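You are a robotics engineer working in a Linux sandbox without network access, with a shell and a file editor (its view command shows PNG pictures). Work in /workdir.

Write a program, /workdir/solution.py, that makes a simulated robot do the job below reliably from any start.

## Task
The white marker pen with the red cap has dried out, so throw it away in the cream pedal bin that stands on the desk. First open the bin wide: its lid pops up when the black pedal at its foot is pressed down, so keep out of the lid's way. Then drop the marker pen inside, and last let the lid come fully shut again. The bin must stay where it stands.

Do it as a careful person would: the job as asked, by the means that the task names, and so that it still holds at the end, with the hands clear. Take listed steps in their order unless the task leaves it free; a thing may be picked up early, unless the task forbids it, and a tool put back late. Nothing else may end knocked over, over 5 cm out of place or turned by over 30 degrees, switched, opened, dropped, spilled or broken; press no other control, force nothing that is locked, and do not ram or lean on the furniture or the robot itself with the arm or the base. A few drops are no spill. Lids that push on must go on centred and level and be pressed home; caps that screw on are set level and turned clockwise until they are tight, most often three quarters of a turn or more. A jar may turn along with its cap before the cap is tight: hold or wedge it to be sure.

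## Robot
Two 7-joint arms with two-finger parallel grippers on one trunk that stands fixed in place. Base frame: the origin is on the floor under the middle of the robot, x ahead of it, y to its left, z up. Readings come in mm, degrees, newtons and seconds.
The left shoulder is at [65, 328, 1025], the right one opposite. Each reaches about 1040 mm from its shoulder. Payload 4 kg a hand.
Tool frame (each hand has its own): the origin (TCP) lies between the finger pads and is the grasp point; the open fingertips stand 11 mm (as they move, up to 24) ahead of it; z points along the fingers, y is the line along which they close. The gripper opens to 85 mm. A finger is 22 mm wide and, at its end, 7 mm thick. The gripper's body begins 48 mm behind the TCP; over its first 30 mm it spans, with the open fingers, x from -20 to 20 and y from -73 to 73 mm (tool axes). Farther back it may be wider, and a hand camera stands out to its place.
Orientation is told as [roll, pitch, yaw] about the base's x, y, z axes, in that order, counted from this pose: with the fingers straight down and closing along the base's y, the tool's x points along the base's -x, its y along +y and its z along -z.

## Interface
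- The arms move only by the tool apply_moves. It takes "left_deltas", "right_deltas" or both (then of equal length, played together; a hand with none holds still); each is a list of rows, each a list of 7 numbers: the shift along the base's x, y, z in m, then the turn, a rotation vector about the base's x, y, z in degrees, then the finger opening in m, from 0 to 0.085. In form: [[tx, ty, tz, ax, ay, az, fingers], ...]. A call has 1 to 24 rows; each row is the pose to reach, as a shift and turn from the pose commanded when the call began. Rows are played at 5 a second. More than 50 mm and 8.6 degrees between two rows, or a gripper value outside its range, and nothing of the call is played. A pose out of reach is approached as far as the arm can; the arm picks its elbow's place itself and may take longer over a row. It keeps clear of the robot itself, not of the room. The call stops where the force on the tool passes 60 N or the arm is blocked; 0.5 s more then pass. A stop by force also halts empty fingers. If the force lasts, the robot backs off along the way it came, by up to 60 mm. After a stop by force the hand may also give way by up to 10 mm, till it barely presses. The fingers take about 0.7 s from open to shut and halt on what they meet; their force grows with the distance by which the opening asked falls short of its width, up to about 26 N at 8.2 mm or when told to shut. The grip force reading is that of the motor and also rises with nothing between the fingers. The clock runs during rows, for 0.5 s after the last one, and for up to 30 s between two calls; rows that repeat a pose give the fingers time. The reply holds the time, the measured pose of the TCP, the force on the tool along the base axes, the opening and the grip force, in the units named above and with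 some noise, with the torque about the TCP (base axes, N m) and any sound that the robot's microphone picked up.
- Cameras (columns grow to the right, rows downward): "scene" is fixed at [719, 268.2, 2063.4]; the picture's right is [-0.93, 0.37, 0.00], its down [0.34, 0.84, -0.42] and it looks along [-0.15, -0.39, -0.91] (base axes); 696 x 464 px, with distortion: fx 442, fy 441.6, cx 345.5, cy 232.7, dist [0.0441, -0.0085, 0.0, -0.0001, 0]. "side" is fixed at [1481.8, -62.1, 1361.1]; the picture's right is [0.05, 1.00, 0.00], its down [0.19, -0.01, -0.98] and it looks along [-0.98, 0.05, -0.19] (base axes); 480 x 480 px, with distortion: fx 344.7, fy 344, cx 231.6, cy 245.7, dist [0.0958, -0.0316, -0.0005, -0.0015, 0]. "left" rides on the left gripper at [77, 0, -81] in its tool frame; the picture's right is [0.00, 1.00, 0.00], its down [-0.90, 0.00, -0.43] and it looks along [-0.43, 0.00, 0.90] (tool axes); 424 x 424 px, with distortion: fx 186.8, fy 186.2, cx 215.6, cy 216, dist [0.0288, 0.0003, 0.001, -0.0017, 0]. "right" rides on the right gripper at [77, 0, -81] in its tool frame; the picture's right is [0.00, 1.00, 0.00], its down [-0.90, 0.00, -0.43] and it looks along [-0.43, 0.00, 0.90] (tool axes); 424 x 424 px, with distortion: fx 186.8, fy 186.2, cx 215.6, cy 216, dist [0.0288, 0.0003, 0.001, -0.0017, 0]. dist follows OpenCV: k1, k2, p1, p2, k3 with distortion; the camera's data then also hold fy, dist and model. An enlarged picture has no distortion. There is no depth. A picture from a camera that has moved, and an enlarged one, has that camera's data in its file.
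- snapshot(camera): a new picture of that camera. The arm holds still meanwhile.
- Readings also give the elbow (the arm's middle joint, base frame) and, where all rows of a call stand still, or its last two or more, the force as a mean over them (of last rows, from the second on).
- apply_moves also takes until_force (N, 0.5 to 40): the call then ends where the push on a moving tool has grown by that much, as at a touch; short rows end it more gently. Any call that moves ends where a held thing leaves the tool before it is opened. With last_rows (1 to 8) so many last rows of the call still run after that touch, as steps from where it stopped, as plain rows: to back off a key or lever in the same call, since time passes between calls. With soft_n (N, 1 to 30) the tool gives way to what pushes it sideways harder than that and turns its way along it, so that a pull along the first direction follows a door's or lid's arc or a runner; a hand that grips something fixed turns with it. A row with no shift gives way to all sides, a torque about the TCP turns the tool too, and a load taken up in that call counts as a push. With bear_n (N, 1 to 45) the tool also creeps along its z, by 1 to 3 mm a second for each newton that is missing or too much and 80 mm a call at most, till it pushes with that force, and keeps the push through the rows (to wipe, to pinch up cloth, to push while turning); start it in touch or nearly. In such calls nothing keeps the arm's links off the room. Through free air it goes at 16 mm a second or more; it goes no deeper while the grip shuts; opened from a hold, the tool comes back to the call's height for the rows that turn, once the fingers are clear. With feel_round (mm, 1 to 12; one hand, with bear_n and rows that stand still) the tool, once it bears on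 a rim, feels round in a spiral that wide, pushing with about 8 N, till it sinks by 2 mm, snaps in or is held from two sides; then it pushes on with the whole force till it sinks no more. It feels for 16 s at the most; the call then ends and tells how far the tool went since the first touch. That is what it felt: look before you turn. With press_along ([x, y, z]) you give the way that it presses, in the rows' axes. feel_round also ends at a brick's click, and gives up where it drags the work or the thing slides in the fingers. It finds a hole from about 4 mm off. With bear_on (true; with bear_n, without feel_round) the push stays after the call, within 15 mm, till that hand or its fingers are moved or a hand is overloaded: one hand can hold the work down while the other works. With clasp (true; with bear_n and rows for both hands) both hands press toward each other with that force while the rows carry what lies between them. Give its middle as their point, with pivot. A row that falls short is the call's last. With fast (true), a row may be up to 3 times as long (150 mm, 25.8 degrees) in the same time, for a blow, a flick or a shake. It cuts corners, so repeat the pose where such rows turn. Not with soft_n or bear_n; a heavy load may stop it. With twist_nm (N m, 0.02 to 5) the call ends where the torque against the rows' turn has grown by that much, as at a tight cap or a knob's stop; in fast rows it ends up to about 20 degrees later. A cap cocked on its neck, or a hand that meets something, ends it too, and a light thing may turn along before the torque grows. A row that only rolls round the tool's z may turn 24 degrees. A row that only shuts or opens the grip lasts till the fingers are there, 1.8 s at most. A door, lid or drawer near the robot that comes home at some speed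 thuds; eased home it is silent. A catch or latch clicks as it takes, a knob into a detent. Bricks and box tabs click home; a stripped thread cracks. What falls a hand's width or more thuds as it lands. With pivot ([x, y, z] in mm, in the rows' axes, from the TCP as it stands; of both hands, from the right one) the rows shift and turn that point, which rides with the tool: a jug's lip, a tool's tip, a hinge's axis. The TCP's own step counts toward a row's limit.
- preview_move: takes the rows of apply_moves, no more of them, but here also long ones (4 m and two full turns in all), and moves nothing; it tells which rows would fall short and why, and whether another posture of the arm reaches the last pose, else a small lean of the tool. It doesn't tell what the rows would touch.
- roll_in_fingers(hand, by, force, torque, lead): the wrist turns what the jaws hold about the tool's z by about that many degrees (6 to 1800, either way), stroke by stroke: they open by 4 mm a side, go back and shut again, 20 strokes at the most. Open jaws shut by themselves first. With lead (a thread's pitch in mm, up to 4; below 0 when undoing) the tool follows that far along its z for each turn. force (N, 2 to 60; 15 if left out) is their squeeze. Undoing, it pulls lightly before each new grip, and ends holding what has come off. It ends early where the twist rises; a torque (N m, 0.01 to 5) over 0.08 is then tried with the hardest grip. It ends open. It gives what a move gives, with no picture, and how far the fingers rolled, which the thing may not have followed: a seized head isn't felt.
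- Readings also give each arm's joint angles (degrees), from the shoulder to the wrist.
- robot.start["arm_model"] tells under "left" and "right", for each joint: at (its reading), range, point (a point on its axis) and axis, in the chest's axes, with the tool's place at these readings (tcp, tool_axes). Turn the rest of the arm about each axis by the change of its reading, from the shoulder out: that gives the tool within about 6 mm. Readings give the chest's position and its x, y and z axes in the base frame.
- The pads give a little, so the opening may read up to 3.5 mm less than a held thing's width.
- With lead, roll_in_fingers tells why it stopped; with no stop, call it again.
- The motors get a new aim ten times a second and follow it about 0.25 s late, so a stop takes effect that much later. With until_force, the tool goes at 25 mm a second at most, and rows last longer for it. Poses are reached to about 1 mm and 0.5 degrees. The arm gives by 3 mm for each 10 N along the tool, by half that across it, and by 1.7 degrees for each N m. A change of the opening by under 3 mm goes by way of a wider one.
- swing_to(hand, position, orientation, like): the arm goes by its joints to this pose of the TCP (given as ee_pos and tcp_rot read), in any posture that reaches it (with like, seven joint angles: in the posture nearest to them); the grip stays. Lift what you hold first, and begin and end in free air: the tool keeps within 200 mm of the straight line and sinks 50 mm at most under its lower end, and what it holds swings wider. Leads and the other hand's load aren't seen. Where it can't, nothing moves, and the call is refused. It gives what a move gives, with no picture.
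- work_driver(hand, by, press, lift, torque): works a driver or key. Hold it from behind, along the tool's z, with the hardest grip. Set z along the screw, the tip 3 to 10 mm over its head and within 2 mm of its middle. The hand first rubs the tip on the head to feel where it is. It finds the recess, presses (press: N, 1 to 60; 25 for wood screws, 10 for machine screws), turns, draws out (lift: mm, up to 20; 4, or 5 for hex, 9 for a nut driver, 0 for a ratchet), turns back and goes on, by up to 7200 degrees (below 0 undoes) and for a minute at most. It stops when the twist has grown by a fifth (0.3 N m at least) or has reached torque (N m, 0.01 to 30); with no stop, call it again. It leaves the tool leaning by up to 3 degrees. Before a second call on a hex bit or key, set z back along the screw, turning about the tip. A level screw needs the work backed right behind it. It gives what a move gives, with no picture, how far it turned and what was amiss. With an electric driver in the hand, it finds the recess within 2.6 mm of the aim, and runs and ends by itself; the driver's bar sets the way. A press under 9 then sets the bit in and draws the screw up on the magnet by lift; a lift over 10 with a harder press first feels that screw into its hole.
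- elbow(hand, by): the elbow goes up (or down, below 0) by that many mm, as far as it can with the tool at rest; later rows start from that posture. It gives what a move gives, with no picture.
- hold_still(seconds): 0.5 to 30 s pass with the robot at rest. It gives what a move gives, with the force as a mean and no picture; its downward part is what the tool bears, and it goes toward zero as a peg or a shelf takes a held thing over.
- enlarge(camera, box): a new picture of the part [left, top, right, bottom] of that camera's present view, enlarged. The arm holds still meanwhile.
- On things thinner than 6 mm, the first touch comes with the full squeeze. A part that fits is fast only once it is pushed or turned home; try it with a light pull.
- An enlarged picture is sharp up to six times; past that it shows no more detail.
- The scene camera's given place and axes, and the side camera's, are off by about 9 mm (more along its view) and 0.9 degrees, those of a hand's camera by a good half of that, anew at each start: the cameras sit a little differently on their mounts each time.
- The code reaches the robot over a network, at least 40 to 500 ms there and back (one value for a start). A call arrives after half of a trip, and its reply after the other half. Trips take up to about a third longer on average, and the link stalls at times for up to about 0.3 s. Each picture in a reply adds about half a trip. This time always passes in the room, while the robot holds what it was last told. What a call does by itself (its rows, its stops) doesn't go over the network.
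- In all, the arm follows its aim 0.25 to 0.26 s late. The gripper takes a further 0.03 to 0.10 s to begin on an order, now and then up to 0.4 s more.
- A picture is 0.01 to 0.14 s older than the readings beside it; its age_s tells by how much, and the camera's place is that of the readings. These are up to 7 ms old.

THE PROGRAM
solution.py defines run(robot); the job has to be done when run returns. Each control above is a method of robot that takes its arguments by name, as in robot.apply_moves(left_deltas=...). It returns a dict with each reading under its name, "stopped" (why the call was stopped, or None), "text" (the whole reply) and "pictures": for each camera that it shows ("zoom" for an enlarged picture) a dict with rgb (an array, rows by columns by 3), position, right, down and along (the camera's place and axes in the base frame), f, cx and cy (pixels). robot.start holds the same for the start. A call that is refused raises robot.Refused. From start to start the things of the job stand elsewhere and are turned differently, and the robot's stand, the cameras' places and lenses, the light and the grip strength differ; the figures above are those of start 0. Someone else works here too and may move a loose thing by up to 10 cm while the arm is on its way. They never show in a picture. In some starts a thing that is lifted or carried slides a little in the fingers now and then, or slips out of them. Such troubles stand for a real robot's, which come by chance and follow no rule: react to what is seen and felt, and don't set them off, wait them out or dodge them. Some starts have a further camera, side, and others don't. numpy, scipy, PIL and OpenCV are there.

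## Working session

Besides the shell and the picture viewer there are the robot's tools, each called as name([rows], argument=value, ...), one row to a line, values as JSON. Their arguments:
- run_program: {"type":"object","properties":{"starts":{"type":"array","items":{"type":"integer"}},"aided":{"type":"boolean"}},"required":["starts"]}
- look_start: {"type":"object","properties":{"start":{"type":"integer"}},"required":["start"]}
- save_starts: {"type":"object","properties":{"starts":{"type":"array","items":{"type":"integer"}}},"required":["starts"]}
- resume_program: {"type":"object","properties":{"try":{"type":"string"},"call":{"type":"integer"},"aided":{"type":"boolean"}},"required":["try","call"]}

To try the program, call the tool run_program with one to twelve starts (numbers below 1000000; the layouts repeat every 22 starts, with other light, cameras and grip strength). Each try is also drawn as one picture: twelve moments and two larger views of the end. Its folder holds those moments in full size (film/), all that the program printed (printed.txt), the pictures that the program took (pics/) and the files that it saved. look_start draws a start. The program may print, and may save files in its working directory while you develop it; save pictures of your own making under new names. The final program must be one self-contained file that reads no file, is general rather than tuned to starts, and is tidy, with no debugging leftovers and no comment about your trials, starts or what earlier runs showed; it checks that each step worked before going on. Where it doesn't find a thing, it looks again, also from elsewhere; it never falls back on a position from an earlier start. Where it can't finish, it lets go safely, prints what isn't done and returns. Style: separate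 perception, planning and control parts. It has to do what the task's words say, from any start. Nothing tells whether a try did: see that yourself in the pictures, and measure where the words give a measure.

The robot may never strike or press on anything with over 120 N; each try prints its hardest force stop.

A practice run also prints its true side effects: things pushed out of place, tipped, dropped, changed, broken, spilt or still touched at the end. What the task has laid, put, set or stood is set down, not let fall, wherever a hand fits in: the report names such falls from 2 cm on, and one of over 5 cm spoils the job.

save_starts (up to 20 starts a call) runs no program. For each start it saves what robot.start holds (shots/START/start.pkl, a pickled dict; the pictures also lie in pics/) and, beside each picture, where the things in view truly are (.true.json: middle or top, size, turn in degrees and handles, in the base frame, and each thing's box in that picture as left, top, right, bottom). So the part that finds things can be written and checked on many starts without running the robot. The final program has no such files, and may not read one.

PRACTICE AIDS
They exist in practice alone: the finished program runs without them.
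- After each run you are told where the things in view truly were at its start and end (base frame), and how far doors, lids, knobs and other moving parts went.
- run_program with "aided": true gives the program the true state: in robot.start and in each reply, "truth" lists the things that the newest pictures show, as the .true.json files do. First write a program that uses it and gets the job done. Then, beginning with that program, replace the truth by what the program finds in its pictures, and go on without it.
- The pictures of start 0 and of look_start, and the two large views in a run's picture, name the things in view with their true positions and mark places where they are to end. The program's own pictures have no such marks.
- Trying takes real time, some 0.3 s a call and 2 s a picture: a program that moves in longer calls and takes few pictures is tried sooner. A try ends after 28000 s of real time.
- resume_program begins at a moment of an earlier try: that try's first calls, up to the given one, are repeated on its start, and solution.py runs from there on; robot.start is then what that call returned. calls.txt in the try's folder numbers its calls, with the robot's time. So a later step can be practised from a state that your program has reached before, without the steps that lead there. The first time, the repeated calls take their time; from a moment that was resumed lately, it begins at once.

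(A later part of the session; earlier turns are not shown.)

```bash
cd /workdir && cat src/2_planning.py src/3_control.py
```

```text
# --------------------------------------------------------------------------------------------------
# Planning
# --------------------------------------------------------------------------------------------------

GRASP_OPENING = 32.0
FINGERTIP = 23.5
SWING_GAP = 28.0
LINE_GAP = 4.0
LID_SHUT, LID_OPEN, LID_MOVING = np.radians([[0, 0], [62, 94], [0, 94]])
JOINT_WEIGHTS = np.array([1.0, 1.0, 0.8, 0.7, 0.5, 0.5, 0.3])

# Balls that cover the arm: from joint, to joint, share of the way, radius.
ARM_BALLS = np.array([[0, 1, -0.7, 50], [0, 1, 0.1, 52], [1, 3, 0, 72], [1, 3, 0.2, 62], [1, 3, 0.4, 52],
                      [1, 3, 0.6, 52], [1, 3, 0.8, 62], [3, 5, 0, 72], [3, 5, 0.25, 58], [3, 5, 0.5, 46],
                      [3, 5, 0.75, 52], [3, 5, 1, 64], [5, 6, 0.4, 50], [5, 6, 0.8, 48]])
UPPER_ARM, WRIST = 6, 11
# Balls that cover the hand, in tool axes: x, y, z, radius, share of the fingers' travel.
HAND_BALLS = np.array([[0, 0, -130, 46, 0], [0, 0, -92, 42, 0], [80, 0, -92, 32, 0], [48, 0, -115, 24, 0],
                       [58, 26, -158, 28, 0], [58, -26, -158, 28, 0], [-38, 0, -105, 28, 0],
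                       [0, 42, -74, 24, 0.2], [0, -42, -74, 24, -0.2], [0, 22, -42, 22, 0.7],
                       [0, -22, -42, 22, -0.7], [0, 6, -12, 14, 1], [0, -6, -12, 14, -1],
                       [0, 1, 13, 13, 1], [0, -1, 13, 13, -1]])
# Balls that cover the robot's mast and head.
MAST_BALLS = np.array([[-50, 0, z, 45] for z in range(780, 1500, 60)] + [[-25, y, 1540, 90] for y in (-35, 35)])


class Arm:
    """The kinematics of one arm, for many postures at once."""

    def __init__(self, start, hand):
        model = start["arm_model"][hand]
        origin, chest = np.array(start["chest position"]), np.array(start["chest axes"]).T
        self.hand = hand
        self.home = np.radians(model["at"])
        self.low, self.high = np.radians(model["range"]).T
        self.points = np.array(model["point"]) @ chest.T + origin
        self.axes = unit(np.array(model["axis"]) @ chest.T)
        self.tcp = chest @ model["tcp"] + origin
        self.tool = Rotation.from_matrix(chest @ np.array(model["tool_axes"]).T).as_matrix()

    def forward(self, postures):
        """The tool's position and rotation, and a point on and the direction of each joint's axis."""
        angles = (np.atleast_2d(postures) - self.home)[..., None, None]
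        rotation, shift = np.tile(np.eye(3), (len(angles), 1, 1)), 0.0
        points, axes = [], []
        for point, axis, angle in zip(self.points, self.axes, angles.swapaxes(0, 1)):
            points.append(rotation @ point + shift)
            axes.append(rotation @ axis)
            skew = np.cross(np.eye(3), axis)
            rotation = rotation @ (np.eye(3) + np.sin(angle) * skew + (1 - np.cos(angle)) * (skew @ skew))
            shift = points[-1] - rotation @ point
        return rotation @ self.tcp + shift, rotation @ self.tool, np.stack(points, 1), np.stack(axes, 1)

    def pose(self, posture):
        position, rotation, _, _ = self.forward(posture)
        return position[0], rotation[0]

    def solve(self, positions, rotations, postures, rounds):
        """Postures near the given ones that put the tool at the poses, and which of them do."""
        for _ in range(rounds):
            position, rotation, points, axes = self.forward(postures)
            error = np.hstack([(positions - position) / 300,
                               Rotation.from_matrix(rotations @ rotation.swapaxes(1, 2)).as_rotvec()])
            jacobian = np.concatenate([np.cross(axes, position[:, None] - points) / 300, axes], 2)
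            gram = jacobian.swapaxes(1, 2) @ jacobian + 0.002 * np.eye(6)
            step = (jacobian @ np.linalg.solve(gram, error[..., None]))[..., 0]
            step /= np.maximum(1, np.abs(step).max(1, keepdims=True) / 0.4)
            postures = np.clip(postures + step, self.low + 0.1, self.high - 0.1)
        return postures, np.linalg.norm(error, axis=1) < 0.004

    def balls(self, postures, opening, load=None):
        """Centres and radii of balls that cover the arm, the hand and its load (points in tool axes)."""
        position, rotation, points, _ = self.forward(postures)
        first, second = points[:, ARM_BALLS[:, 0].astype(int)], points[:, ARM_BALLS[:, 1].astype(int)]
        in_tool = HAND_BALLS[:, :3] + np.outer(HAND_BALLS[:, 4], [0, opening / 2, 0])
        radii = np.append(ARM_BALLS[:, 3], HAND_BALLS[:, 3])
        if load is not None:
            in_tool, radii = np.vstack([in_tool, load]), np.append(radii, [PEN_RADIUS + 5] * len(load))
        return np.concatenate([first + (second - first) * ARM_BALLS[:, 2:3],
                               position[:, None] + in_tool @ rotation.swapaxes(1, 2)], 1), radii

    def strain(self, postures):
        """Grows near the joints' ends, and with a stretched or low elbow."""
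        slack = np.minimum(postures - self.low, self.high - postures)
        elbow_height = self.forward(postures)[2][:, 3, 2] - self.points[1, 2]
        return (1.5 * np.clip(1 - slack / 0.45, 0, 1) ** 2).sum(1) + np.clip(0.6 - elbow_height / 250, 0, 3)


@dataclass(frozen=True)
class Room:
    """What a moving arm has to keep clear of."""
    bin_pose: np.ndarray
    opening: float                  # of the moving hand
    load: np.ndarray = None         # points of what that hand holds, in tool axes
    lid: np.ndarray = None          # the range of angles that the lid may have; shut if None
    other_arm: tuple = None         # centres and radii of its balls
    free_spots: tuple = ()          # places on the desk that are known to be free of clutter
    doubt: float = 0.0              # how far the bin may be from where it is thought to be
    avoid_pedal: bool = True

    def gaps(self, arm, postures):
        """For each posture and each ball of the arm, the distance to the nearest obstacle."""
        centres, radii = arm.balls(postures, self.opening, self.load)
        gaps = np.minimum(self._to_bin(relative(self.bin_pose, centres)) - self.doubt,
                          self._over_desk(centres, radii)) - radii
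        gaps = np.minimum(gaps, self._to_balls(centres, MAST_BALLS[:, :3], MAST_BALLS[:, 3]) - radii)
        if self.other_arm is not None:
            gaps = np.minimum(gaps, self._to_balls(centres, *self.other_arm) - radii - 25)
        own = self._to_balls(centres[:, WRIST:], centres[:, :UPPER_ARM], radii[:UPPER_ARM]) - radii[WRIST:]
        gaps[:, WRIST:] = np.minimum(gaps[:, WRIST:], own)
        gaps = np.minimum(gaps, np.minimum(centres[..., 0] + 330, 1750 - centres[..., 2]) - radii)
        return gaps[:, 3:]

    @staticmethod
    def _to_balls(points, centres, radii):
        squares = ((points ** 2).sum(-1)[..., None] + (centres ** 2).sum(-1)[..., None, :]
                   - 2 * points @ centres.swapaxes(-1, -2))
        return (np.sqrt(np.maximum(squares, 0)) - radii).min(-1)

    def _over_desk(self, centres, radii):
        """Clutter may stand anywhere but near the free spots, and tall things beyond those and the bin."""
        away = np.full(centres.shape[:2], 1e3)
        for spot in self.free_spots:
            away = np.minimum(away, np.linalg.norm(centres[..., :2] - spot[:2], axis=-1))
        slim = radii < 15
        clutter = np.clip(0.5 * (away - np.where(slim, 150, 45)), np.where(slim, -35, 0), 110)
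        farthest = max(np.hypot(*spot[:2]) for spot in (self.bin_pose, *self.free_spots))
        tall = np.clip(4 * (np.hypot(centres[..., 0], centres[..., 1]) - farthest - 140), 0, 400)
        return centres[..., 2] - self.bin_pose[2] - clutter - tall

    def _to_bin(self, points):
        def distance(*beyond):
            beyond = np.array(beyond)
            return np.linalg.norm(np.maximum(beyond, 0), axis=0) + np.minimum(beyond.max(0), 0)

        x, y, z = np.moveaxis(points, -1, 0)
        radius = np.hypot(x, y)
        lid = LID_SHUT if self.lid is None else self.lid
        depth = 70 if lid[0] > 0 else 0
        parts = [distance(np.abs(radius - BIN_RADIUS + 4) - 4, z - RIM_HEIGHT),
                 distance(radius - BIN_RADIUS, z - RIM_HEIGHT + depth)]
        if self.avoid_pedal:
            parts.append(distance(np.abs(x - PEDAL_MIDDLE[0]) - PEDAL_HALF_SIZE[0],
                                  np.abs(y) - PEDAL_HALF_SIZE[1], z - PEDAL_MIDDLE[2]))
        x, z = x - HINGE[0], z - HINGE[2]
        angle = np.clip(np.arctan2(z, x), *lid)
        along, over = x * np.cos(angle) + z * np.sin(angle), z * np.cos(angle) - x * np.sin(angle)
        parts.append(distance(np.hypot(along - BIN_RADIUS, y) - BIN_RADIUS - 2, np.abs(over - 15) - 17))
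        parts.append(distance(np.abs(along - 255) - 18, np.abs(y) - 38, np.abs(over - 3) - 4))
        return np.min(parts, 0)


@dataclass
class Option:
    """A way to do a step: the arm swings to the first pose and goes on through the others in lines."""
    poses: list
    cost: float = 0.0
    choice: tuple = ()
    postures: np.ndarray = None


def travel(first, second):
    return (np.abs(first - second) * JOINT_WEIGHTS).sum(-1)


def crowding(gaps):
    return np.exp(-np.clip(gaps, 0, None) / 20).sum(-1)


def rank_options(arm, now, options, room, line_room=None, then=()):
    """Distinct ways for the arm to follow an option clear of the room, best first.

    `then` holds the ways of the next step, to one of which it should not be far.
    """
    rng = np.random.default_rng(0)
    seeds = np.vstack([now, now + rng.normal(0, 0.45, (9, 7)), rng.uniform(arm.low, arm.high, (14, 7))])
    seeds[10:, 3] = 1.4
    index = np.repeat(np.arange(len(options)), len(seeds))
    track = np.tile(seeds, (len(options), 1))[:, None]
    cost = np.array([option.cost for option in options])[index]
    positions, rotations = (np.array([[pose[k] for pose in option.poses] for option in options]) for k in (0, 1))
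    last = positions.shape[1] - 1
    for k in range(last, -1, -1):
        if not len(index):
            return []
        found, good = arm.solve(positions[index, k], rotations[index, k], track[:, 0], 36 if k == last else 14)
        gaps = (line_room if k and line_room else room).gaps(arm, found)
        good &= gaps.min(1) > (LINE_GAP if k else SWING_GAP)
        if k < last:
            good &= np.abs(found - track[:, 0]).max(1) < 0.9
            good &= (line_room or room).gaps(arm, (found + track[:, 0]) / 2).min(1) > LINE_GAP
        cost = cost + (arm.strain(found) + crowding(gaps)) * 1.5 / (last + 1)
        track = np.concatenate([found[:, None], track], 1) if k < last else found[:, None]
        index, track, cost = index[good], track[good], cost[good]
    if then:
        cost = cost + np.min([after.cost + 0.6 * travel(track[:, 0], after.postures[0]) for after in then], 0)
    total, ranked = cost + (0.25 if room.load is None else 0.5) * travel(track[:, 0], now), []
    while len(ranked) < 20 and np.isfinite(total).any():
        best = total.argmin()
        ranked.append(replace(options[index[best]], cost=cost[best], postures=track[best]))
        total[travel(track[:, 0], track[best, 0]) < 1.0] = np.inf
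    return ranked


def plan_path(arm, start, goal, room):
    """Postures between which the arm can go by its joints, clear of the room; or None."""
    rng = np.random.default_rng(0)
    ends = np.array([start, goal])
    needed = np.minimum(SWING_GAP - 3, room.gaps(arm, ends).min(0) - 2)
    lowest = arm.forward(ends)[0][:, 2].min() - 20
    shares = np.linspace(0, 1, int(np.clip(travel(start, goal) * 4, 5, 22)))[:, None]

    def rate(vias):
        corners = np.concatenate([np.tile(start, (len(vias), 1, 1)), vias, np.tile(goal, (len(vias), 1, 1))], 1)
        postures = (corners[:, :-1, None] + np.diff(corners, axis=1)[:, :, None] * shares).reshape(-1, 7)
        tool = arm.forward(postures)[0].reshape(len(vias), -1, 3)
        gaps = room.gaps(arm, postures)
        fault = np.maximum(needed - gaps, 0).max(1).reshape(len(vias), -1) + np.maximum(lowest - tool[..., 2], 0)
        length = (np.linalg.norm(np.diff(corners, axis=1) * JOINT_WEIGHTS, axis=2).sum(1)
                  + np.linalg.norm(np.diff(tool, axis=1), axis=2).sum(1) / 200)
        return length + (fault.max(1) > 0) * 5 + 0.3 * fault.mean(1), fault.max(1) == 0

    best = np.linspace(start, goal, 4)[1:3]
    if rate(best[None])[1][0]:
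        return [goal]
    for spread in (0.7, 0.5, 0.4, 0.3, 0.3, 0.2, 0.2, 0.12, 0.08):
        noise = rng.normal(0, 1, (48, 1, 7)) + 0.6 * rng.normal(0, 1, (48, 2, 7))
        vias = np.clip(best + noise * np.linspace(0, spread, 48)[:, None, None], arm.low + 0.1, arm.high - 0.1)
        cost, clear = rate(vias)
        best, found = vias[cost.argmin()], clear[cost.argmin()]
    return [*best, goal] if found else None


def pointing(bearing, dip, roll=0.0):
    """The tool's rotation with the wrist at that bearing from the fingers, which dip below the level."""
    z = -heading(bearing) * np.cos(dip) - UP * np.sin(dip)
    x = -heading(bearing) * np.sin(dip) + UP * np.cos(dip)
    return turn(z, roll) @ np.column_stack([x, np.cross(z, x), z])


def camera_pose(eye, target, roll=0.0):
    """The tool's pose with which its camera looks from the eye at the target."""
    back = unit(eye - target)
    rotation = pointing(np.arctan2(back[1], back[0]), np.arcsin(back[2]) - CAMERA_LEAN)
    rotation = turn(back, roll) @ rotation
    return eye - rotation @ CAMERA_IN_TOOL, rotation


def lowest_corner(rotation, opening):
    """The way from the TCP to the middle of the fingertips' lowest edge or corner."""
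    corners = np.array([[x, y, FINGERTIP] for x in (-11, 11) for y in (-opening / 2 - 6, opening / 2 + 6)])
    corners = corners @ rotation.T
    return corners[corners[:, 2] < corners[:, 2].min() + 0.5].mean(0)


def lookout_poses(start_pose):
    """Poses well above a hand's start pose from which its camera looks ahead and to either side."""
    ahead = turn([0, 1, 0], -0.5) @ FINGERS_DOWN
    return [(start_pose[0] + 230 * UP, turn(UP, yaw) @ ahead) for yaw in (0, 0.7, -0.7)]


def bin_view_options(bin_pose, bearings):
    """Poses from which a hand's camera sees all of the bin, at these bearings from its pedal."""
    target = place(bin_pose, [25, 0, 10])
    return [Option([camera_pose(place(bin_pose, distance * heading(bearing) + height * UP), target, roll)],
                   abs(abs(bearing) - 1.05) + abs(roll) + abs(distance - 350) / 200 + abs(height - 480) / 200)
            for bearing in bearings for distance in (300, 350, 420) for height in (480, 560)
            for roll in (-0.5, 0, 0.5)]


def desk_view_options(spot):
    """Poses from which a hand's camera looks at a spot on the desk from well above."""
    return [Option([camera_pose(spot + 380 * (np.cos(dip) * heading(bearing) + np.sin(dip) * UP), spot)], -dip)
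            for bearing in np.radians(np.arange(0, 360, 30)) for dip in np.radians([50, 70, 88])]


def grasp_poses(pen_pose, rotation, along):
    """Over the pen for a look, just over it, and round it with the fingertips near the desk."""
< truncated lines 279-475 >
...oes down to the pose, and at most that much lower, till the hand meets something."""
        return self.line(hand, (pose[0] - beyond * UP, pose[1]), step=2.5, until_force=TOUCH_FORCE)

    def grip(self, hand, opening):
        if opening != self.openings[hand]:
            self.openings[hand] = opening
            self.shift(hand, np.zeros(3), rest=2)

    def let_go(self, hand, opening):
        self.loads.pop(hand, None)
        self.grip(hand, opening)

    def swing(self, hand, path):
        """Goes by the joints through the postures of a path, in steps short enough to keep to it."""
        for start, goal in zip([self.posture(hand)] + path, path):
            count = int(np.ceil(np.abs(goal - start).max() / np.radians(40)))
            for posture in np.linspace(start, goal, count + 1)[1:]:
                position, rotation = self.arms[hand].pose(posture)
                angles = Rotation.from_matrix(rotation @ FINGERS_DOWN).as_euler("xyz", degrees=True)
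                self._command(self.robot.swing_to, hand=hand, position=position.tolist(),
                              orientation=angles.tolist(), like=np.degrees(posture).tolist())


class Job:
    """The steps of the job. Each checks that it worked, and raises Failure if it did not."""

    def __init__(self, body):
        self.body = body
        self.carrier, self.presser = HANDS
        self.bin = self.bin_from_above = self.pen = None
        self.doubt = ROUGH_DOUBT
        self.lid = LID_SHUT
        self.grasp = None
        self.drops, self.failed_grasps = [], []
        self.pedal_top = None           # the hand's height at its first touch, while it holds the pedal
        self.ways_out = {hand: [] for hand in HANDS}

    # Moving about

    def room(self, hand, **changes):
        body, (other,) = self.body, set(HANDS) - {hand}
        spots = [place(self.bin, PEDAL_MIDDLE)] + ([] if self.pen is None else [self.pen])
        other_arm = joined(body.arms[other], body.posture(other), body.openings[other], body.loads.get(other))
        room = Room(self.bin, body.openings[hand], body.loads.get(hand), self.lid, other_arm, spots, self.doubt)
        return replace(room, **changes)

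    def rank(self, hand, options, room=None, **extras):
        arm, now = self.body.arms[hand], self.body.posture(hand)
        return rank_options(arm, now, options, room or self.room(hand), **extras)

    def travel(self, hand, posture):
        """Swings to the posture if there is a clear way, and tells whether there was."""
        path = plan_path(self.body.arms[hand], self.body.posture(hand), posture, self.room(hand))
        if path:
            self.body.swing(hand, path)
        return bool(path)

    def begin(self, hand, ranked):
        """Swings to the first pose of the best option that the arm can get to; None if there is none."""
        return next((option for option in ranked[:6] if self.travel(hand, option.postures[0])), None)

    def note_way_out(self, hand):
        self.ways_out[hand].append(self.body.pose(hand))

    def advance(self, hand, pose, **options):
        self.note_way_out(hand)
        return self.body.line(hand, pose, **options)

    def withdraw(self, hand):
        while self.ways_out[hand]:
            self.body.line(hand, self.ways_out[hand][-1])
            self.ways_out[hand].pop()

    def park(self):
        """Takes the empty hands home. One that finds the other in its way goes after it."""
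        for hand in (self.presser, self.carrier, self.presser):
            home = self.body.arms[hand].home
            if hand not in self.body.loads and np.abs(self.body.posture(hand) - home).max() > 0.15:
                self.travel(hand, home)

    # Finding things

    def overviews(self):
        """Looks at the whole desk: from above, and then by each hand's camera, raised and turned."""
        yield self.body.look("scene")
        for hand in HANDS:
            for pose in lookout_poses(self.body.pose(hand)):
                self.advance(hand, pose)
                yield self.body.look("scene")
                yield self.body.look(hand)
            self.withdraw(hand)

    def bin_views(self):
        """Nearer looks at the bin, from one side after another."""
        for hand in (self.carrier, self.presser):
            for bearings in ([-60, -35, 35, 60], [0], [-100, 100]):
                self.body.grip(hand, WIDE_OPEN)
                if self.begin(hand, self.rank(hand, bin_view_options(self.bin, np.radians(bearings)))):
                    yield self.body.look(hand)

    def pen_views(self):
        """Ever more thorough looks for the pen, each with the bin's pose as that camera has it."""
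        body = self.body
        if self.pen is not None:
            yield body.look(self.carrier), self.bin
            if self.begin(self.carrier, self.rank(self.carrier, desk_view_options(self.pen[:3]))):
                yield body.look(self.carrier), self.bin
        self.park()
        scene = body.look("scene")
        yield scene, self.bin_from_above
        for corner in itertools.product((0, 0.25, 0.5), repeat=2):
            box = np.append(corner, np.add(corner, 0.5)) * np.tile(scene.size, 2)
            yield View(body.magnify("scene", box)), self.bin_from_above
        for bearing in np.radians([0, 45, -45, 90, -90]):
            spot = place(self.bin, 300 * heading(bearing))
            for hand in (self.carrier, self.presser):
                if self.begin(hand, self.rank(hand, desk_view_options(spot))):
                    yield body.look(hand), self.bin
                    break

    def spot_bin(self):
        pose = next((pose for pose in map(find_bin, self.overviews()) if pose is not None), None)
        for hand in HANDS:
            self.withdraw(hand)
        if pose is None:
            raise Failure("the bin is not to be seen")
        self.bin = self.bin_from_above = pose
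        self.pen, self.doubt, self.lid = None, ROUGH_DOUBT, LID_SHUT

    def inspect_bin(self):
        for view in self.bin_views():
            pose, pedal_seen = measure_bin(view, self.bin) or (self.bin, False)
            self.pen[:3] += pose[:3] - self.bin[:3]
            self.bin = pose
            if pedal_seen:
                self.doubt = 0.0
                return
        raise Failure("the bin's pedal is not to be seen")

    def locate_pen(self):
        for view, bin_there in self.pen_views():
            pose = find_pen(view, bin_there[2])
            if pose is not None:
                self.pen = pose + np.append(self.bin[:3] - bin_there[:3], 0)
                return
        raise Failure("the pen is not to be seen")

    def share_out(self):
        roles = choose_roles(self.body.arms, self.body.postures(), self.bin, self.pen)
        if roles is None:
            raise Failure("the pen and the pedal are not both in reach")
        self.carrier, self.presser, self.drops = roles

    # Handling the pen

    def approach_pen(self):
        """Brings the open fingers just over the pen, which may be moved meanwhile; gives the grasp."""
        hand, body = self.carrier, self.body
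        body.grip(hand, GRASP_OPENING)
        for _ in range(5):
            options = grasp_options(self.pen, self.failed_grasps)
            grasp = self.begin(hand, self.rank(hand, options, then=self.drops))
            if grasp is None:
                raise Failure("the arm finds no way to the pen")
            planned = self.pen
            self.locate_pen()
            if pen_distance(self.pen, planned) > 20 or np.linalg.norm(body.pose(hand)[0] - grasp.poses[0][0]) > 20:
                continue
            self.advance(hand, grasp_poses(self.pen, *grasp.choice)[1])
            pose = measure_pen(body.look(hand), self.pen)
            if pose is not None:
                self.pen = pose
                return replace(grasp, poses=grasp_poses(pose, *grasp.choice))
            self.withdraw(hand)
            self.locate_pen()
        raise Failure("the pen does not lie still")

    def fetch_pen(self):
        hand, body = self.carrier, self.body
        self.grasp = self.approach_pen()
        position, rotation = self.grasp.poses[-1]
        self.failed_grasps.append(position)
        self.advance(hand, (position + 26 * UP, rotation))
        body.touch_down(hand, (position, rotation), 14)
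        if body.height(hand) > position[2] + 8:
            raise Failure("the fingers came down on something")
        body.shift(hand, 1.5 * UP)
        body.grip(hand, 0.0)
        if not THINNEST_PEN < body.width(hand) < THICKEST_PEN:
            body.grip(hand, GRASP_OPENING)
            raise Failure("the fingers missed the pen")
        self.failed_grasps.pop()
        body.loads[hand] = pen_points(self.pen, body.pose(hand))
        self.withdraw(hand)

    def put_pen_back(self):
        hand, body = self.carrier, self.body
        if not self.travel(hand, self.grasp.postures[0]):
            raise Failure("the arm finds no way to put the pen down")
        self.advance(hand, self.grasp.poses[1], until_force=TOUCH_FORCE)
        self.note_way_out(hand)
        body.touch_down(hand, self.grasp.poses[2], 14)
        body.let_go(hand, GRASP_OPENING)
        self.withdraw(hand)

    def reach_over_mouth(self):
        hand, body = self.carrier, self.body
        room = self.room(hand, opening=WIDE_OPEN)
        drop = self.begin(hand, self.rank(hand, drop_options(self.bin), room, line_room=replace(room, lid=LID_OPEN)))
        if drop is None:
            raise Failure("the arm finds no way to the bin's mouth")
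        if not self.pedal_is_down():
            raise Failure("the pedal came up again")
        for pose in drop.poses[1:]:
            self.advance(hand, pose, step=35.0)

    def drop_pen(self):
        """Lets the pen go in the bin's mouth. One that slips on the way may be inside too, so it looks."""
        hand, body = self.carrier, self.body
        try:
            self.reach_over_mouth()
        except Slip as slip:
            print(f"Setback: {slip}.")
            self.withdraw(hand)
            self.reach_over_mouth()
        body.let_go(hand, WIDE_OPEN)
        inside = pen_in_bin(body.look(hand), self.bin)
        body.line(hand, self.ways_out[hand].pop())
        if not (pen_in_bin(body.look(hand), self.bin) or inside):
            raise Failure("the pen is not to be seen in the bin")

    # Working the lid

    def approach_pedal(self):
        """Takes the pen out of the way and the other hand over the pedal; gives the pose that touches it."""
        body, presser, carrier = self.body, self.presser, self.carrier
        body.grip(presser, 0.0)
        plan = plan_press_and_drop(body.arms[presser], body.arms[carrier], body.postures(), self.bin,
                                   body.loads[carrier])
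        if plan is None:
            raise Failure("the two arms find no room at the bin")
        press, self.drops = plan
        room = self.room(carrier, lid=LID_MOVING, other_arm=joined(body.arms[presser], press.postures, 0.0))
        waits = self.rank(carrier, waiting_options(self.bin, body.pose(carrier)), room, then=self.drops)
        if not (self.begin(carrier, waits) and self.begin(presser, [press])):
            raise Failure("the arm finds no way to the pedal")
        pose = measure_pedal(body.look(presser), self.bin)
        if pose is None:
            raise Failure("the pedal is not where it was")
        return press_poses(pose, press.poses[0][1])[1]

    def pedal_is_down(self):
        sunk = self.pedal_top - self.body.height(self.presser)
        return sunk > PEDAL_TRAVEL - 5 and self.body.push(self.presser) > PEDAL_HOLD_FORCE / 2

    def open_lid(self):
        hand, body = self.presser, self.body
        position, rotation = self.approach_pedal()
        if self.advance(hand, (position + 14 * UP, rotation), until_force=2 * TOUCH_FORCE):
            raise Failure("the way to the pedal is blocked")
        self.note_way_out(hand)
        if not body.touch_down(hand, (position, rotation), 14):
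            raise Failure("the fingers missed the pedal")
        self.pedal_top, self.lid = body.height(hand), LID_MOVING
        body.shift(hand, -(PEDAL_TRAVEL + 3) * UP, step=3.0, rest=3)
        for _ in range(10):
            before = body.height(hand)
            body.shift(hand, -3.0 * UP, rest=3)
            at_stop = before - body.height(hand) < 1
            if body.push(hand) > (PEDAL_HOLD_FORCE if at_stop else PEDAL_FORCE_LIMIT):
                break
        if not self.pedal_is_down():
            raise Failure("the pedal did not go all the way down")
        angle = lid_angle(body.look("scene"), self.bin_from_above)
        if angle is not None and angle < LID_WIDE:
            raise Failure("the lid did not open wide")

    def release_lid(self):
        """Takes the pen's hand out of the lid's way, eases the pedal up, and leaves it."""
        hand, body = self.presser, self.body
        self.withdraw(self.carrier)
        if self.pedal_top is not None:
            for _ in range(15):
                depth = self.pedal_top - body.height(hand)
                if depth < -1.5:
                    break
                body.shift(hand, 6 * UP, step=2.0 if depth > 16 else 0.25)
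            self.pedal_top = None
        self.withdraw(hand)

    def shut_lid(self):
        self.release_lid()
        for view in itertools.chain([self.body.look(self.carrier)], self.bin_views()):
            angle = lid_angle(view, self.bin)
            if angle is not None and angle < LID_AJAR:
                self.lid = LID_SHUT
                return
        raise Failure("the lid is not seen to be shut")

    # The whole of it

    def clear_away(self):
        """Leaves the bin alone, sets the pen down if it is still held, and takes the hands home."""
        self.release_lid()
        self.park()
        if self.body.loads:
            self.put_pen_back()
            self.park()

    def throw_pen_away(self):
        self.clear_away()
        self.spot_bin()
        self.locate_pen()
        self.share_out()
        self.inspect_bin()
        self.fetch_pen()
        self.open_lid()
        self.drop_pen()


def persist(step, times):
    """Tries a step again after each failure, and tells whether it worked in the end."""
    for _ in range(times):
        try:
            step()
            return True
        except Failure as failure:
            print(f"Setback: {failure}.")
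    return False


def run(robot):
    job = Job(Body(robot))
    persist(job.body.calibrate_cameras, 2)
    if not persist(job.throw_pen_away, ATTEMPTS):
        print("Not done: the pen is not seen to be in the bin.")
    elif not persist(job.shut_lid, 2):
        print("Not done: the pen is in the bin, but the lid is not seen to be shut.")
    else:
        print("Done: the pen is in the bin and the lid is shut.")
    if not persist(job.clear_away, 3):
        print("Not done: the hands could not be taken clear.")
```

```bash
cd /workdir && sed -n '/^def grasp_poses/,$p' src/2_planning.py; sed -n '1,/^class Job/p' src/3_control.py
```

```text
def grasp_poses(pen_pose, rotation, along):
    """Over the pen for a look, just over it, and round it with the fingertips near the desk."""
    grasp = place(pen_pose, [along, 0, 0])
    grasp[2] += 1.5 - PEN_RADIUS - lowest_corner(rotation, GRASP_OPENING)[2]
    grasp -= rotation[:, 2] * (pen_pose[2] - grasp[2]) / rotation[2, 2] * [1, 1, 0] * 0.8
    return [(grasp + 70 * UP - 45 * rotation[:, 2], rotation), (grasp + 32 * UP, rotation), (grasp, rotation)]


def grasp_options(pen_pose, failed=()):
    """Grasps across the pen's barrel, from straight above or leaning, rather not where one has failed."""
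    options = []
    for flip, lean, roll, along in itertools.product((0, np.pi), np.radians([-15, 0, 15, 30, 45]),
                                                     np.radians([0, -14, 14]), (0, -35, 40)):
        bearing = pen_pose[3] + flip
        rotation = turn(heading(bearing), roll) @ pointing(bearing, np.pi / 2 - lean)
        camera_far_side = max(0.0, rotation[:2, 0] @ unit(pen_pose[:2]))
        cost = 1.5 * lean ** 2 + 8 * abs(roll) + abs(along) / 25 + 0.4 * camera_far_side
        poses = grasp_poses(pen_pose, rotation, along)
        cost += 4 * sum(np.linalg.norm((poses[-1][0] - spot)[:2]) < 22 for spot in failed)
        options.append(Option(poses, cost, (rotation, along)))
    return options


def press_poses(bin_pose, rotation):
    """Over the pedal for a look, with the fingertips on it, and with the pedal down."""
    touch = place(bin_pose, PEDAL_MIDDLE + [3, 0, 0]) - lowest_corner(rotation, 0)
    over = touch + 40 * UP + 25 * heading(bin_pose[3]) - 90 * rotation[:, 2]
    return [(over, rotation), (touch, rotation), (touch - PEDAL_TRAVEL * UP, rotation)]


def press_options(bin_pose):
    """Ways to press the pedal with shut fingers that lean away from the bin."""
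    return [Option(press_poses(bin_pose, pointing(bin_pose[3] + bearing, dip, roll)),
                   2 * abs(dip - 0.75) + 0.6 * abs(roll))
            for bearing in np.radians(np.arange(-90, 91, 15)) for dip in np.radians([28, 36, 44, 52])
            for roll in np.radians([-25, 0, 25])]


def drop_options(bin_pose):
    """Ways into the bin's mouth: from outside the lid's sweep, over the rim, and down to it."""
    options = []
    for bearing, dip, height in itertools.product(np.radians(np.arange(-120, 121, 15)),
                                                  np.radians([10, 25, 40, 55]), (0, 45)):
        rotation = pointing(bin_pose[3] + bearing, dip)
        mouth = np.array([22, 0, RIM_HEIGHT + height])
        outside = [290, 0, RIM_HEIGHT + 105]
        way = place(bin_pose, [outside, [40, 0, RIM_HEIGHT + 90], mouth])
        options.append(Option([(point, rotation) for point in way], abs(dip - 0.75) + height / 45))
    return options


def waiting_options(bin_pose, pose):
    """Places over the desk where the pen can wait while the other hand goes to the pedal."""
    rotations = [pose[1]] + [pointing(bin_pose[3] + bearing, dip)
                             for bearing in np.radians([-90, -45, 0, 45, 90]) for dip in np.radians([45, 75])]
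    options = [Option([(pose[0] + 50 * UP, pose[1])], 3.0)]
    for ahead, height, rotation in itertools.product((290, 340, 390, 460), (190, 300, 450), rotations):
        options.append(Option([(place(bin_pose, [ahead, 0, height]), rotation)], height / 250 + ahead / 120))
    return options


def pen_points(pen_pose, hand_pose):
    """Points along the pen, in the axes of the tool that takes it at this pose."""
    points = place(pen_pose, np.outer(np.linspace(-1, 1, 5), [PEN_HALF_LENGTH - 5, 0, 0]))
    return (points - hand_pose[0]) @ hand_pose[1]


def joined(arm, postures, opening, load=None):
    """The balls of an arm in several postures, as one obstacle."""
    centres, radii = arm.balls(postures, opening, load)
    return centres.reshape(-1, 3), np.tile(radii, len(centres))


def plan_press_and_drop(presser, carrier, postures, bin_pose, load):
    """A press, and the drops for which it leaves room; or None."""
    room = Room(bin_pose, 0.0, lid=LID_MOVING, free_spots=(place(bin_pose, PEDAL_MIDDLE),), avoid_pedal=False)
    for press in rank_options(presser, postures[presser.hand], press_options(bin_pose), room)[:6]:
        room = Room(bin_pose, WIDE_OPEN, load, LID_MOVING, joined(presser, press.postures[-1], 0.0))
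        drops = rank_options(carrier, postures[carrier.hand], drop_options(bin_pose), room,
                             replace(room, lid=LID_OPEN))
        if drops:
            return press, drops
    return None


def choose_roles(arms, postures, bin_pose, pen_pose):
    """The hand for the pen (the nearer one if it can), the hand for the pedal, and the drops; or None."""
    room = Room(bin_pose, GRASP_OPENING, free_spots=(pen_pose,))
    by_distance = sorted(arms.values(), key=lambda arm: np.linalg.norm(arm.points[1] - pen_pose[:3]))
    for carrier, presser in itertools.permutations(by_distance):
        grasps = rank_options(carrier, postures[carrier.hand], grasp_options(pen_pose), room)
        plan = grasps and plan_press_and_drop(presser, carrier, postures, bin_pose,
                                              pen_points(pen_pose, grasps[0].poses[-1]))
        if plan:
            return carrier.hand, presser.hand, plan[1]
    return None


# --------------------------------------------------------------------------------------------------
# Control
# --------------------------------------------------------------------------------------------------

TOUCH_FORCE = 3.0
PEDAL_HOLD_FORCE, PEDAL_FORCE_LIMIT = 15.0, 32.0
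THINNEST_PEN, THICKEST_PEN = 13.0, 23.0
LID_WIDE, LID_AJAR = np.radians([55, 4])
ROUGH_DOUBT = 35.0
ATTEMPTS = 6


class Failure(Exception):
    """A step did not work out."""


class Slip(Failure):
    """The pen left the fingers before it was let go."""


class Body:
    """The robot's two arms, with their grippers, and its cameras."""

    def __init__(self, robot):
        self.robot = robot
        self.readings = robot.start
        self.arms = {hand: Arm(robot.start, hand) for hand in HANDS}
        self.openings = dict.fromkeys(HANDS, WIDE_OPEN)
        self.camera_offsets = dict.fromkeys(HANDS, np.zeros(3))
        self.loads = {}

    def pose(self, hand):
        rotation = Rotation.from_euler("xyz", self.readings[hand + "_tcp_rot"], degrees=True)
        return np.array(self.readings[hand + "_ee_pos"]), rotation.as_matrix() @ FINGERS_DOWN

    def height(self, hand):
        return self.readings[hand + "_ee_pos"][2]

    def posture(self, hand):
        return np.radians(self.readings[hand + "_joint angles"])

    def postures(self):
        return {hand: self.posture(hand) for hand in HANDS}

    def width(self, hand):
        return self.readings[hand + "_width"]

    def push(self, hand):
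        """How hard the hand presses down."""
        return self.readings[hand + "_contact_force"][2]

    def look(self, camera):
        picture = self.robot.snapshot(camera=camera)["pictures"][camera]
        if camera not in HANDS:
            return View(picture)
        return View(picture, self.pose(camera)[1] @ self.camera_offsets[camera], self.width(camera))

    def magnify(self, camera, box):
        return self.robot.enlarge(camera=camera, box=[int(edge) for edge in box])["pictures"]["zoom"]

    def calibrate_cameras(self):
        for hand in HANDS:
            self.grip(hand, 0.0)
            offset = camera_offset(self.magnify(hand, FINGER_BOX), *self.pose(hand))
            if offset is not None:
                self.camera_offsets[hand] = offset

    def _command(self, control, **arguments):
        """Runs a control and tells whether it ended at a touch. Any other stop is a failure."""
        try:
            self.readings = control(**arguments)
        except self.robot.Refused as refusal:
            raise Failure(f"a move was refused ({refusal})") from refusal
        stop = self.readings["stopped"] or ""
        for hand in list(self.loads):
            if self.width(hand) < THINNEST_PEN or "left the tool" in stop:
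                del self.loads[hand]
                self.readings = self.robot.apply_moves(**{hand + "_deltas": [[0.0] * 7] * 6})
                raise Slip("the pen slipped out of the fingers")
        if stop and "until_force" not in arguments:
            raise Failure(f"a move ended early ({stop})")
        return bool(stop)

    def shift(self, hand, way, spin=(0, 0, 0), step=25.0, rest=0, **limits):
        """Moves the tool by a way and a rotation vector, `step` mm a row, and rests for some rows."""
        count = int(np.clip(np.ceil(max(np.linalg.norm(way) / step, np.linalg.norm(spin) / 0.1)), 1, 24 - rest))
        shares = np.append(np.arange(1, count + 1) / count, np.ones(rest))
        rows = np.column_stack([np.outer(shares, way) / 1000, np.degrees(np.outer(shares, spin)),
                                np.full(len(shares), self.openings[hand] / 1000)])
        return self._command(self.robot.apply_moves, **{hand + "_deltas": rows.tolist()}, **limits)

    def line(self, hand, pose, **options):
        position, rotation = self.pose(hand)
        spin = Rotation.from_matrix(pose[1] @ rotation.T).as_rotvec()
        touched = self.shift(hand, pose[0] - position, spin, **options)
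        if not touched and np.linalg.norm(self.pose(hand)[0] - pose[0]) > 15:
            raise Failure(f"the {hand} hand fell short of its goal")
        return touched

    def touch_down(self, hand, pose, beyond):
        """Goes down to the pose, and at most that much lower, till the hand meets something."""
        return self.line(hand, (pose[0] - beyond * UP, pose[1]), step=2.5, until_force=TOUCH_FORCE)

    def grip(self, hand, opening):
        if opening != self.openings[hand]:
            self.openings[hand] = opening
            self.shift(hand, np.zeros(3), rest=2)

    def let_go(self, hand, opening):
        self.loads.pop(hand, None)
        self.grip(hand, opening)

    def swing(self, hand, path):
        """Goes by the joints through the postures of a path, in steps short enough to keep to it."""
        for start, goal in zip([self.posture(hand)] + path, path):
            count = int(np.ceil(np.abs(goal - start).max() / np.radians(40)))
            for posture in np.linspace(start, goal, count + 1)[1:]:
                position, rotation = self.arms[hand].pose(posture)
                angles = Rotation.from_matrix(rotation @ FINGERS_DOWN).as_euler("xyz", degrees=True)
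                self._command(self.robot.swing_to, hand=hand, position=position.tolist(),
                              orientation=angles.tolist(), like=np.degrees(posture).tolist())


class Job:
```

```bash
cd /workdir && cat src/9_debug.py t10.py ev.py lg.sh mm.py build.sh t4.py; ls runs/012_start10
```

```text
import time as _time, pickle as _pickle
np.set_printoptions(suppress=True, precision=1, linewidth=200)
_S = {'truth': {}, 'n': 0}
def _fmt(v):
    if isinstance(v, np.ndarray) and v.shape == (4,): return str(np.append(v[:3], np.degrees(v[3])))
    if isinstance(v, tuple): return '(' + ', '.join(_fmt(x) for x in v) + ')'
    if isinstance(v, Option): return 'opt c%.1f q%s' % (v.cost, np.round(np.degrees(v.postures[0])).astype(int).tolist())
    if isinstance(v, list) and v and isinstance(v[0], Option): return '%d opts, %s' % (len(v), _fmt(v[0]))
    if isinstance(v, list) and v and isinstance(v[0], np.ndarray): return str(np.round(np.degrees(v)).astype(int).tolist())
    return str(v)
def _log(*a):
    with open('log.txt', 'a') as f: print(*a, file=f)
def _wrapf(name):
    f = globals()[name]
    def g(*a, **k):
        t = _time.process_time(); r = f(*a, **k)
        extra = ''
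        if a and isinstance(a[0], View):
            _S['n'] += 1; v = a[0]; sl = v._slopes; ly = v.layers
            _pickle.dump((getattr(v, '_args', None), a[1:], r), open('p%02d_%s.pkl' % (_S['n'], name), 'wb')); extra = ' #%d' % _S['n']
        _log('   %s%s -> %s [%.1fs]' % (name, extra, '%.1f deg' % np.degrees(r) if name == 'lid_angle' and r is not None else _fmt(r), _time.process_time() - t)); return r
    globals()[name] = g
for _n in ('find_bin measure_bin measure_pedal find_pen measure_pen lid_angle pen_in_bin camera_offset choose_roles plan_path plan_press_and_drop rank_options').split():
    if _n in globals(): _wrapf(_n)
_vi = View.__init__
def _vinit(self, *a, **k): _vi(self, *a, **k); self._args = (a, k)
View.__init__ = _vinit
def _wrapm(name):
    f = getattr(Job, name)
    def g(self, *a, **k):
        _log('##', name, [x for x in a if isinstance(x, str)], 't', self.body.readings['t'])
        try: return f(self, *a, **k)
        except Failure as e: _log('!! FAILURE in', name, e); raise
    setattr(Job, name, g)
for _n in [n for n in vars(Job) if not n.startswith('_') and n not in ('room', 'rank', 'travel', 'begin', 'advance', 'withdraw', 'pen_views', 'bin_views', 'overviews', 'note_way_out', 'pedal_is_down') and callable(getattr(Job, n))]: _wrapm(_n)
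_cmd = Body._command
def _command(self, control, **k):
    hand = k.get('hand') or ('left' if 'left_deltas' in k else 'right')
    try: return _cmd(self, control, **k)
    finally:
        r = self.readings; other, = set(HANDS) - {hand}
        tr = [(t['name'], t['now'] if 'now' in t else (t.get('centre'), t.get('yaw'))) for t in r.get('truth', []) if t['name'] in ('pedal bin lid', 'marker pen')]
        dq = ' dq %.0f' % np.abs(np.array(k['like']) - r[hand + '_joint angles']).max() if 'like' in k else ''
        _log('  t', r['t'], hand[0], 'swing' if 'hand' in k else 'line', r[hand + '_ee_pos'], 'F', r[hand + '_contact_force'], 'w', r[hand + '_width'], 'q', np.round(r[hand + '_joint angles']).astype(int).tolist(), dq, '| other z %.1f F %.1f' % (r[other + '_ee_pos'][2], r[other + '_contact_force'][2]), (r['stopped'] or '')[:110], [l for l in r['text'].split('\n') if 'heard' in l] or '', tr or '')
        _pickle.dump({a: b for a, b in r.items() if a not in ('pictures', 'text')}, open('states.pkl', 'ab'))
Body._command = _command
# re-evaluate saved perception calls with the current code
import sys,glob,pickle,numpy as np
exec(open('src/0_head.py').read()+open('src/1_perception.py').read())
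np.set_printoptions(suppress=True,precision=1)
def saved(pattern):
    for f in sorted(glob.glob(pattern)):
        (a,k),args,r=pickle.load(open(f,'rb'));yield f,View(*a,**k),args,r
def deg(p): return None if p is None else np.append(p[:3],np.degrees(p[3]))
if __name__=='__main__':
    for f,v,args,r in saved('runs/*/p*_measure_pen.pkl'):
        n=measure_pen(v,*args);pose=fit_outline(v,pen_outline,args[0],[3,3,5,.04],4,span=3);o=pen_outline(relative(pose,v.eye))
        print(f[5:22],deg(r),deg(n),[round(mean_support(v,pose,o[l],l),2) for l in o])
# compact evaluation of runs: ev.py dirs
import sys,re,os,pickle,glob,numpy as np
for d in sorted(sys.argv[1:],key=lambda x:(x.split('_')[0],int(re.sub(r'\D','',x.split('_')[1])))):
    if not os.path.exists(d+'/log.txt'): print(d,'no log',open(d+'/printed.txt').read());continue
    L=open(d+'/log.txt').read().split('\n');out=[];step='';lift=None
    for l in L:
        if l.startswith('##'):
            step=l.split()[1]
            if step=='open_lid': lift=float(l.split()[-1])
        m=re.match(r'   (\w+)( #\d+)? -> (.*) \[[0-9.]+s\]',l)
        if m:
            n,r=m[1],m[3]
            if n in('lid_angle','pen_in_bin'): out.append(r.replace(' deg','°').replace('True','T').replace('False','F'))
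            elif r=='None' or 'False' in r or r=='[]': out.append(f'{n}{m[2] or ""}={r[-6:]}')
        if l.startswith('!!') and (not out or not out[-1].startswith('!')): out.append('!'+l[14:70])
        if l.startswith('  t '):
            t=float(l.split()[1])
            if 'thud' in l and step not in('drop_pen',) and not re.search(r'w 8\d\.\d .*thud',l): out.append(f'thud@{step}'+(f'(t+{t-lift:.0f} {re.search(r"[lr] [a-z]+ .[^]]*.",l)[0]})' if step!='release_lid' and lift else ''))
            m=re.search(r'dq (\d+)',l)
            if m and int(m[1])>14 and 'stopped' not in l: out.append(f'dq{m[1]}@{t}')
            m=re.search(r'F \[([^]]*)\]',l);F=np.linalg.norm(eval(m[1]))
            if F>5 and step not in('open_lid','approach_pedal','release_lid'): out.append(f'F{F:.0f}@{step}{t}')
    print(d.split('/')[-1],' '.join(out),'|',open(d+'/printed.txt').read().strip().split('\n')[-1][:12])
#!/bin/bash
# lg.sh run_dir : compact log
sed 's/pedal bin //g; s/marker //g' $1/log.txt | grep -v rank_options | cut -c1-${2:-200}
import cv2,sys
from mont import mont
out,cols,h=sys.argv[1],int(sys.argv[2]),int(sys.argv[3])
ims=[]
for f in sys.argv[4:]:
    i=cv2.imread(f)
    if i is None: continue
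    i=cv2.resize(i,None,fx=h/i.shape[0],fy=h/i.shape[0],interpolation=cv2.INTER_AREA if h<i.shape[0] else cv2.INTER_CUBIC)
    cv2.putText(i,'/'.join(f.split('/')[-2:])[-34:-4],(3,14),0,.45,(0,255,0),1);ims.append(i)
cv2.imwrite(out,mont(ims,cols))
#!/bin/bash
cd /workdir
cat src/0_head.py src/1_perception.py src/2_planning.py src/3_control.py > solution.py
[ "$1" = dev ] && cat src/9_debug.py >> solution.py
python -c "import ast;ast.parse(open('solution.py').read())" && wc -l solution.py
exec(open('src/0_head.py').read()+open('src/1_perception.py').read())
import json,glob,time,os
from mont import *
def truth(s):
    T={}
    for f in glob.glob(f'shots/{s}/pics/*.true.json'):
        for t in json.load(open(f))['things']: T[t['name']]=t
    l=T['pedal bin lid'];d=np.array(l['handles'][0])-l['pivot'];yaw=np.arctan2(d[1],d[0])
    m=T['marker pen']
    return np.array([*(np.array(l['pivot'][:2])+125*heading(yaw)[:2]),750,yaw]),np.array([*m['centre'],np.radians(m['yaw'])])
def err(a,b):
    if a is None: return None
    d=a-b;d[3]=(np.degrees(d[3])+180)%360-180;return np.round(d,1)
if __name__=='__main__':
  np.set_printoptions(suppress=True)
  for s in sorted(int(x) for x in os.listdir('shots')):
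    st=load(s);B,P=truth(s);v=View(st['pictures']['scene']);t=time.time()
    b=find_bin(v);t1=time.time()
    if b is None: print(s,'NO BIN');continue
    p=find_pen(v,b[2])
    yaws=np.radians(np.arange(-180,180,2));e=pedal_evidence(v,b,yaws);far=np.abs((yaws-B[3]+np.pi)%(2*np.pi)-np.pi)>.4
    print(s,err(b,B),'%.2f'%mean_support(v,b,lid_strokes(relative(b,v.eye))),'ev %.1f/%.1f'%(e[~far].max(),e[far].max()),err(p,P),p is not None and '%.2f'%pen_likeness(v,p[None])[0],'%.1fs %.1fs'%(t1-t,time.time()-t1))
calls.txt
film
film.png
log.txt
p01_find_bin.pkl
p02_find_pen.pkl
p03_measure_bin.pkl
p04_find_pen.pkl
p05_find_pen.pkl
p06_find_pen.pkl
p07_find_pen.pkl
p08_find_pen.pkl
p09_find_pen.pkl
p10_find_pen.pkl
p11_find_pen.pkl
p12_find_pen.pkl
p13_find_pen.pkl
p14_find_pen.pkl
p15_find_pen.pkl
p16_find_pen.pkl
p17_find_bin.pkl
p18_find_pen.pkl
p19_measure_bin.pkl
p20_find_pen.pkl
p21_find_pen.pkl
p22_find_pen.pkl
p23_find_pen.pkl
p24_find_pen.pkl
p25_find_pen.pkl
p26_find_pen.pkl
p27_find_pen.pkl
p28_find_pen.pkl
p29_find_pen.pkl
p30_find_pen.pkl
p31_find_pen.pkl
p32_find_pen.pkl
p33_find_pen.pkl
p34_find_pen.pkl
p35_find_bin.pkl
p36_find_pen.pkl
p37_measure_bin.pkl
p38_find_pen.pkl
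p39_find_pen.pkl
p40_find_pen.pkl
p41_find_pen.pkl
p42_find_pen.pkl
p43_find_pen.pkl
p44_find_pen.pkl
p45_find_pen.pkl
p46_find_pen.pkl
p47_find_pen.pkl
p48_find_pen.pkl
p49_find_pen.pkl
p50_find_pen.pkl
p51_find_pen.pkl
p52_find_pen.pkl
p53_find_bin.pkl
p54_find_pen.pkl
p55_measure_bin.pkl
p56_find_pen.pkl
p57_measure_pen.pkl
p58_find_bin.pkl
p59_find_pen.pkl
p60_measure_bin.pkl
p61_find_pen.pkl
p62_measure_pen.pkl
p63_find_bin.pkl
p64_find_pen.pkl
p65_find_pen.pkl
p66_find_pen.pkl
p67_find_pen.pkl
p68_find_pen.pkl
p69_find_pen.pkl
p70_find_pen.pkl
p71_find_pen.pkl
p72_find_pen.pkl
p73_find_pen.pkl
p74_find_pen.pkl
p75_find_pen.pkl
p76_find_pen.pkl
p77_find_pen.pkl
pics
printed.txt
solution.py
states.pkl
```

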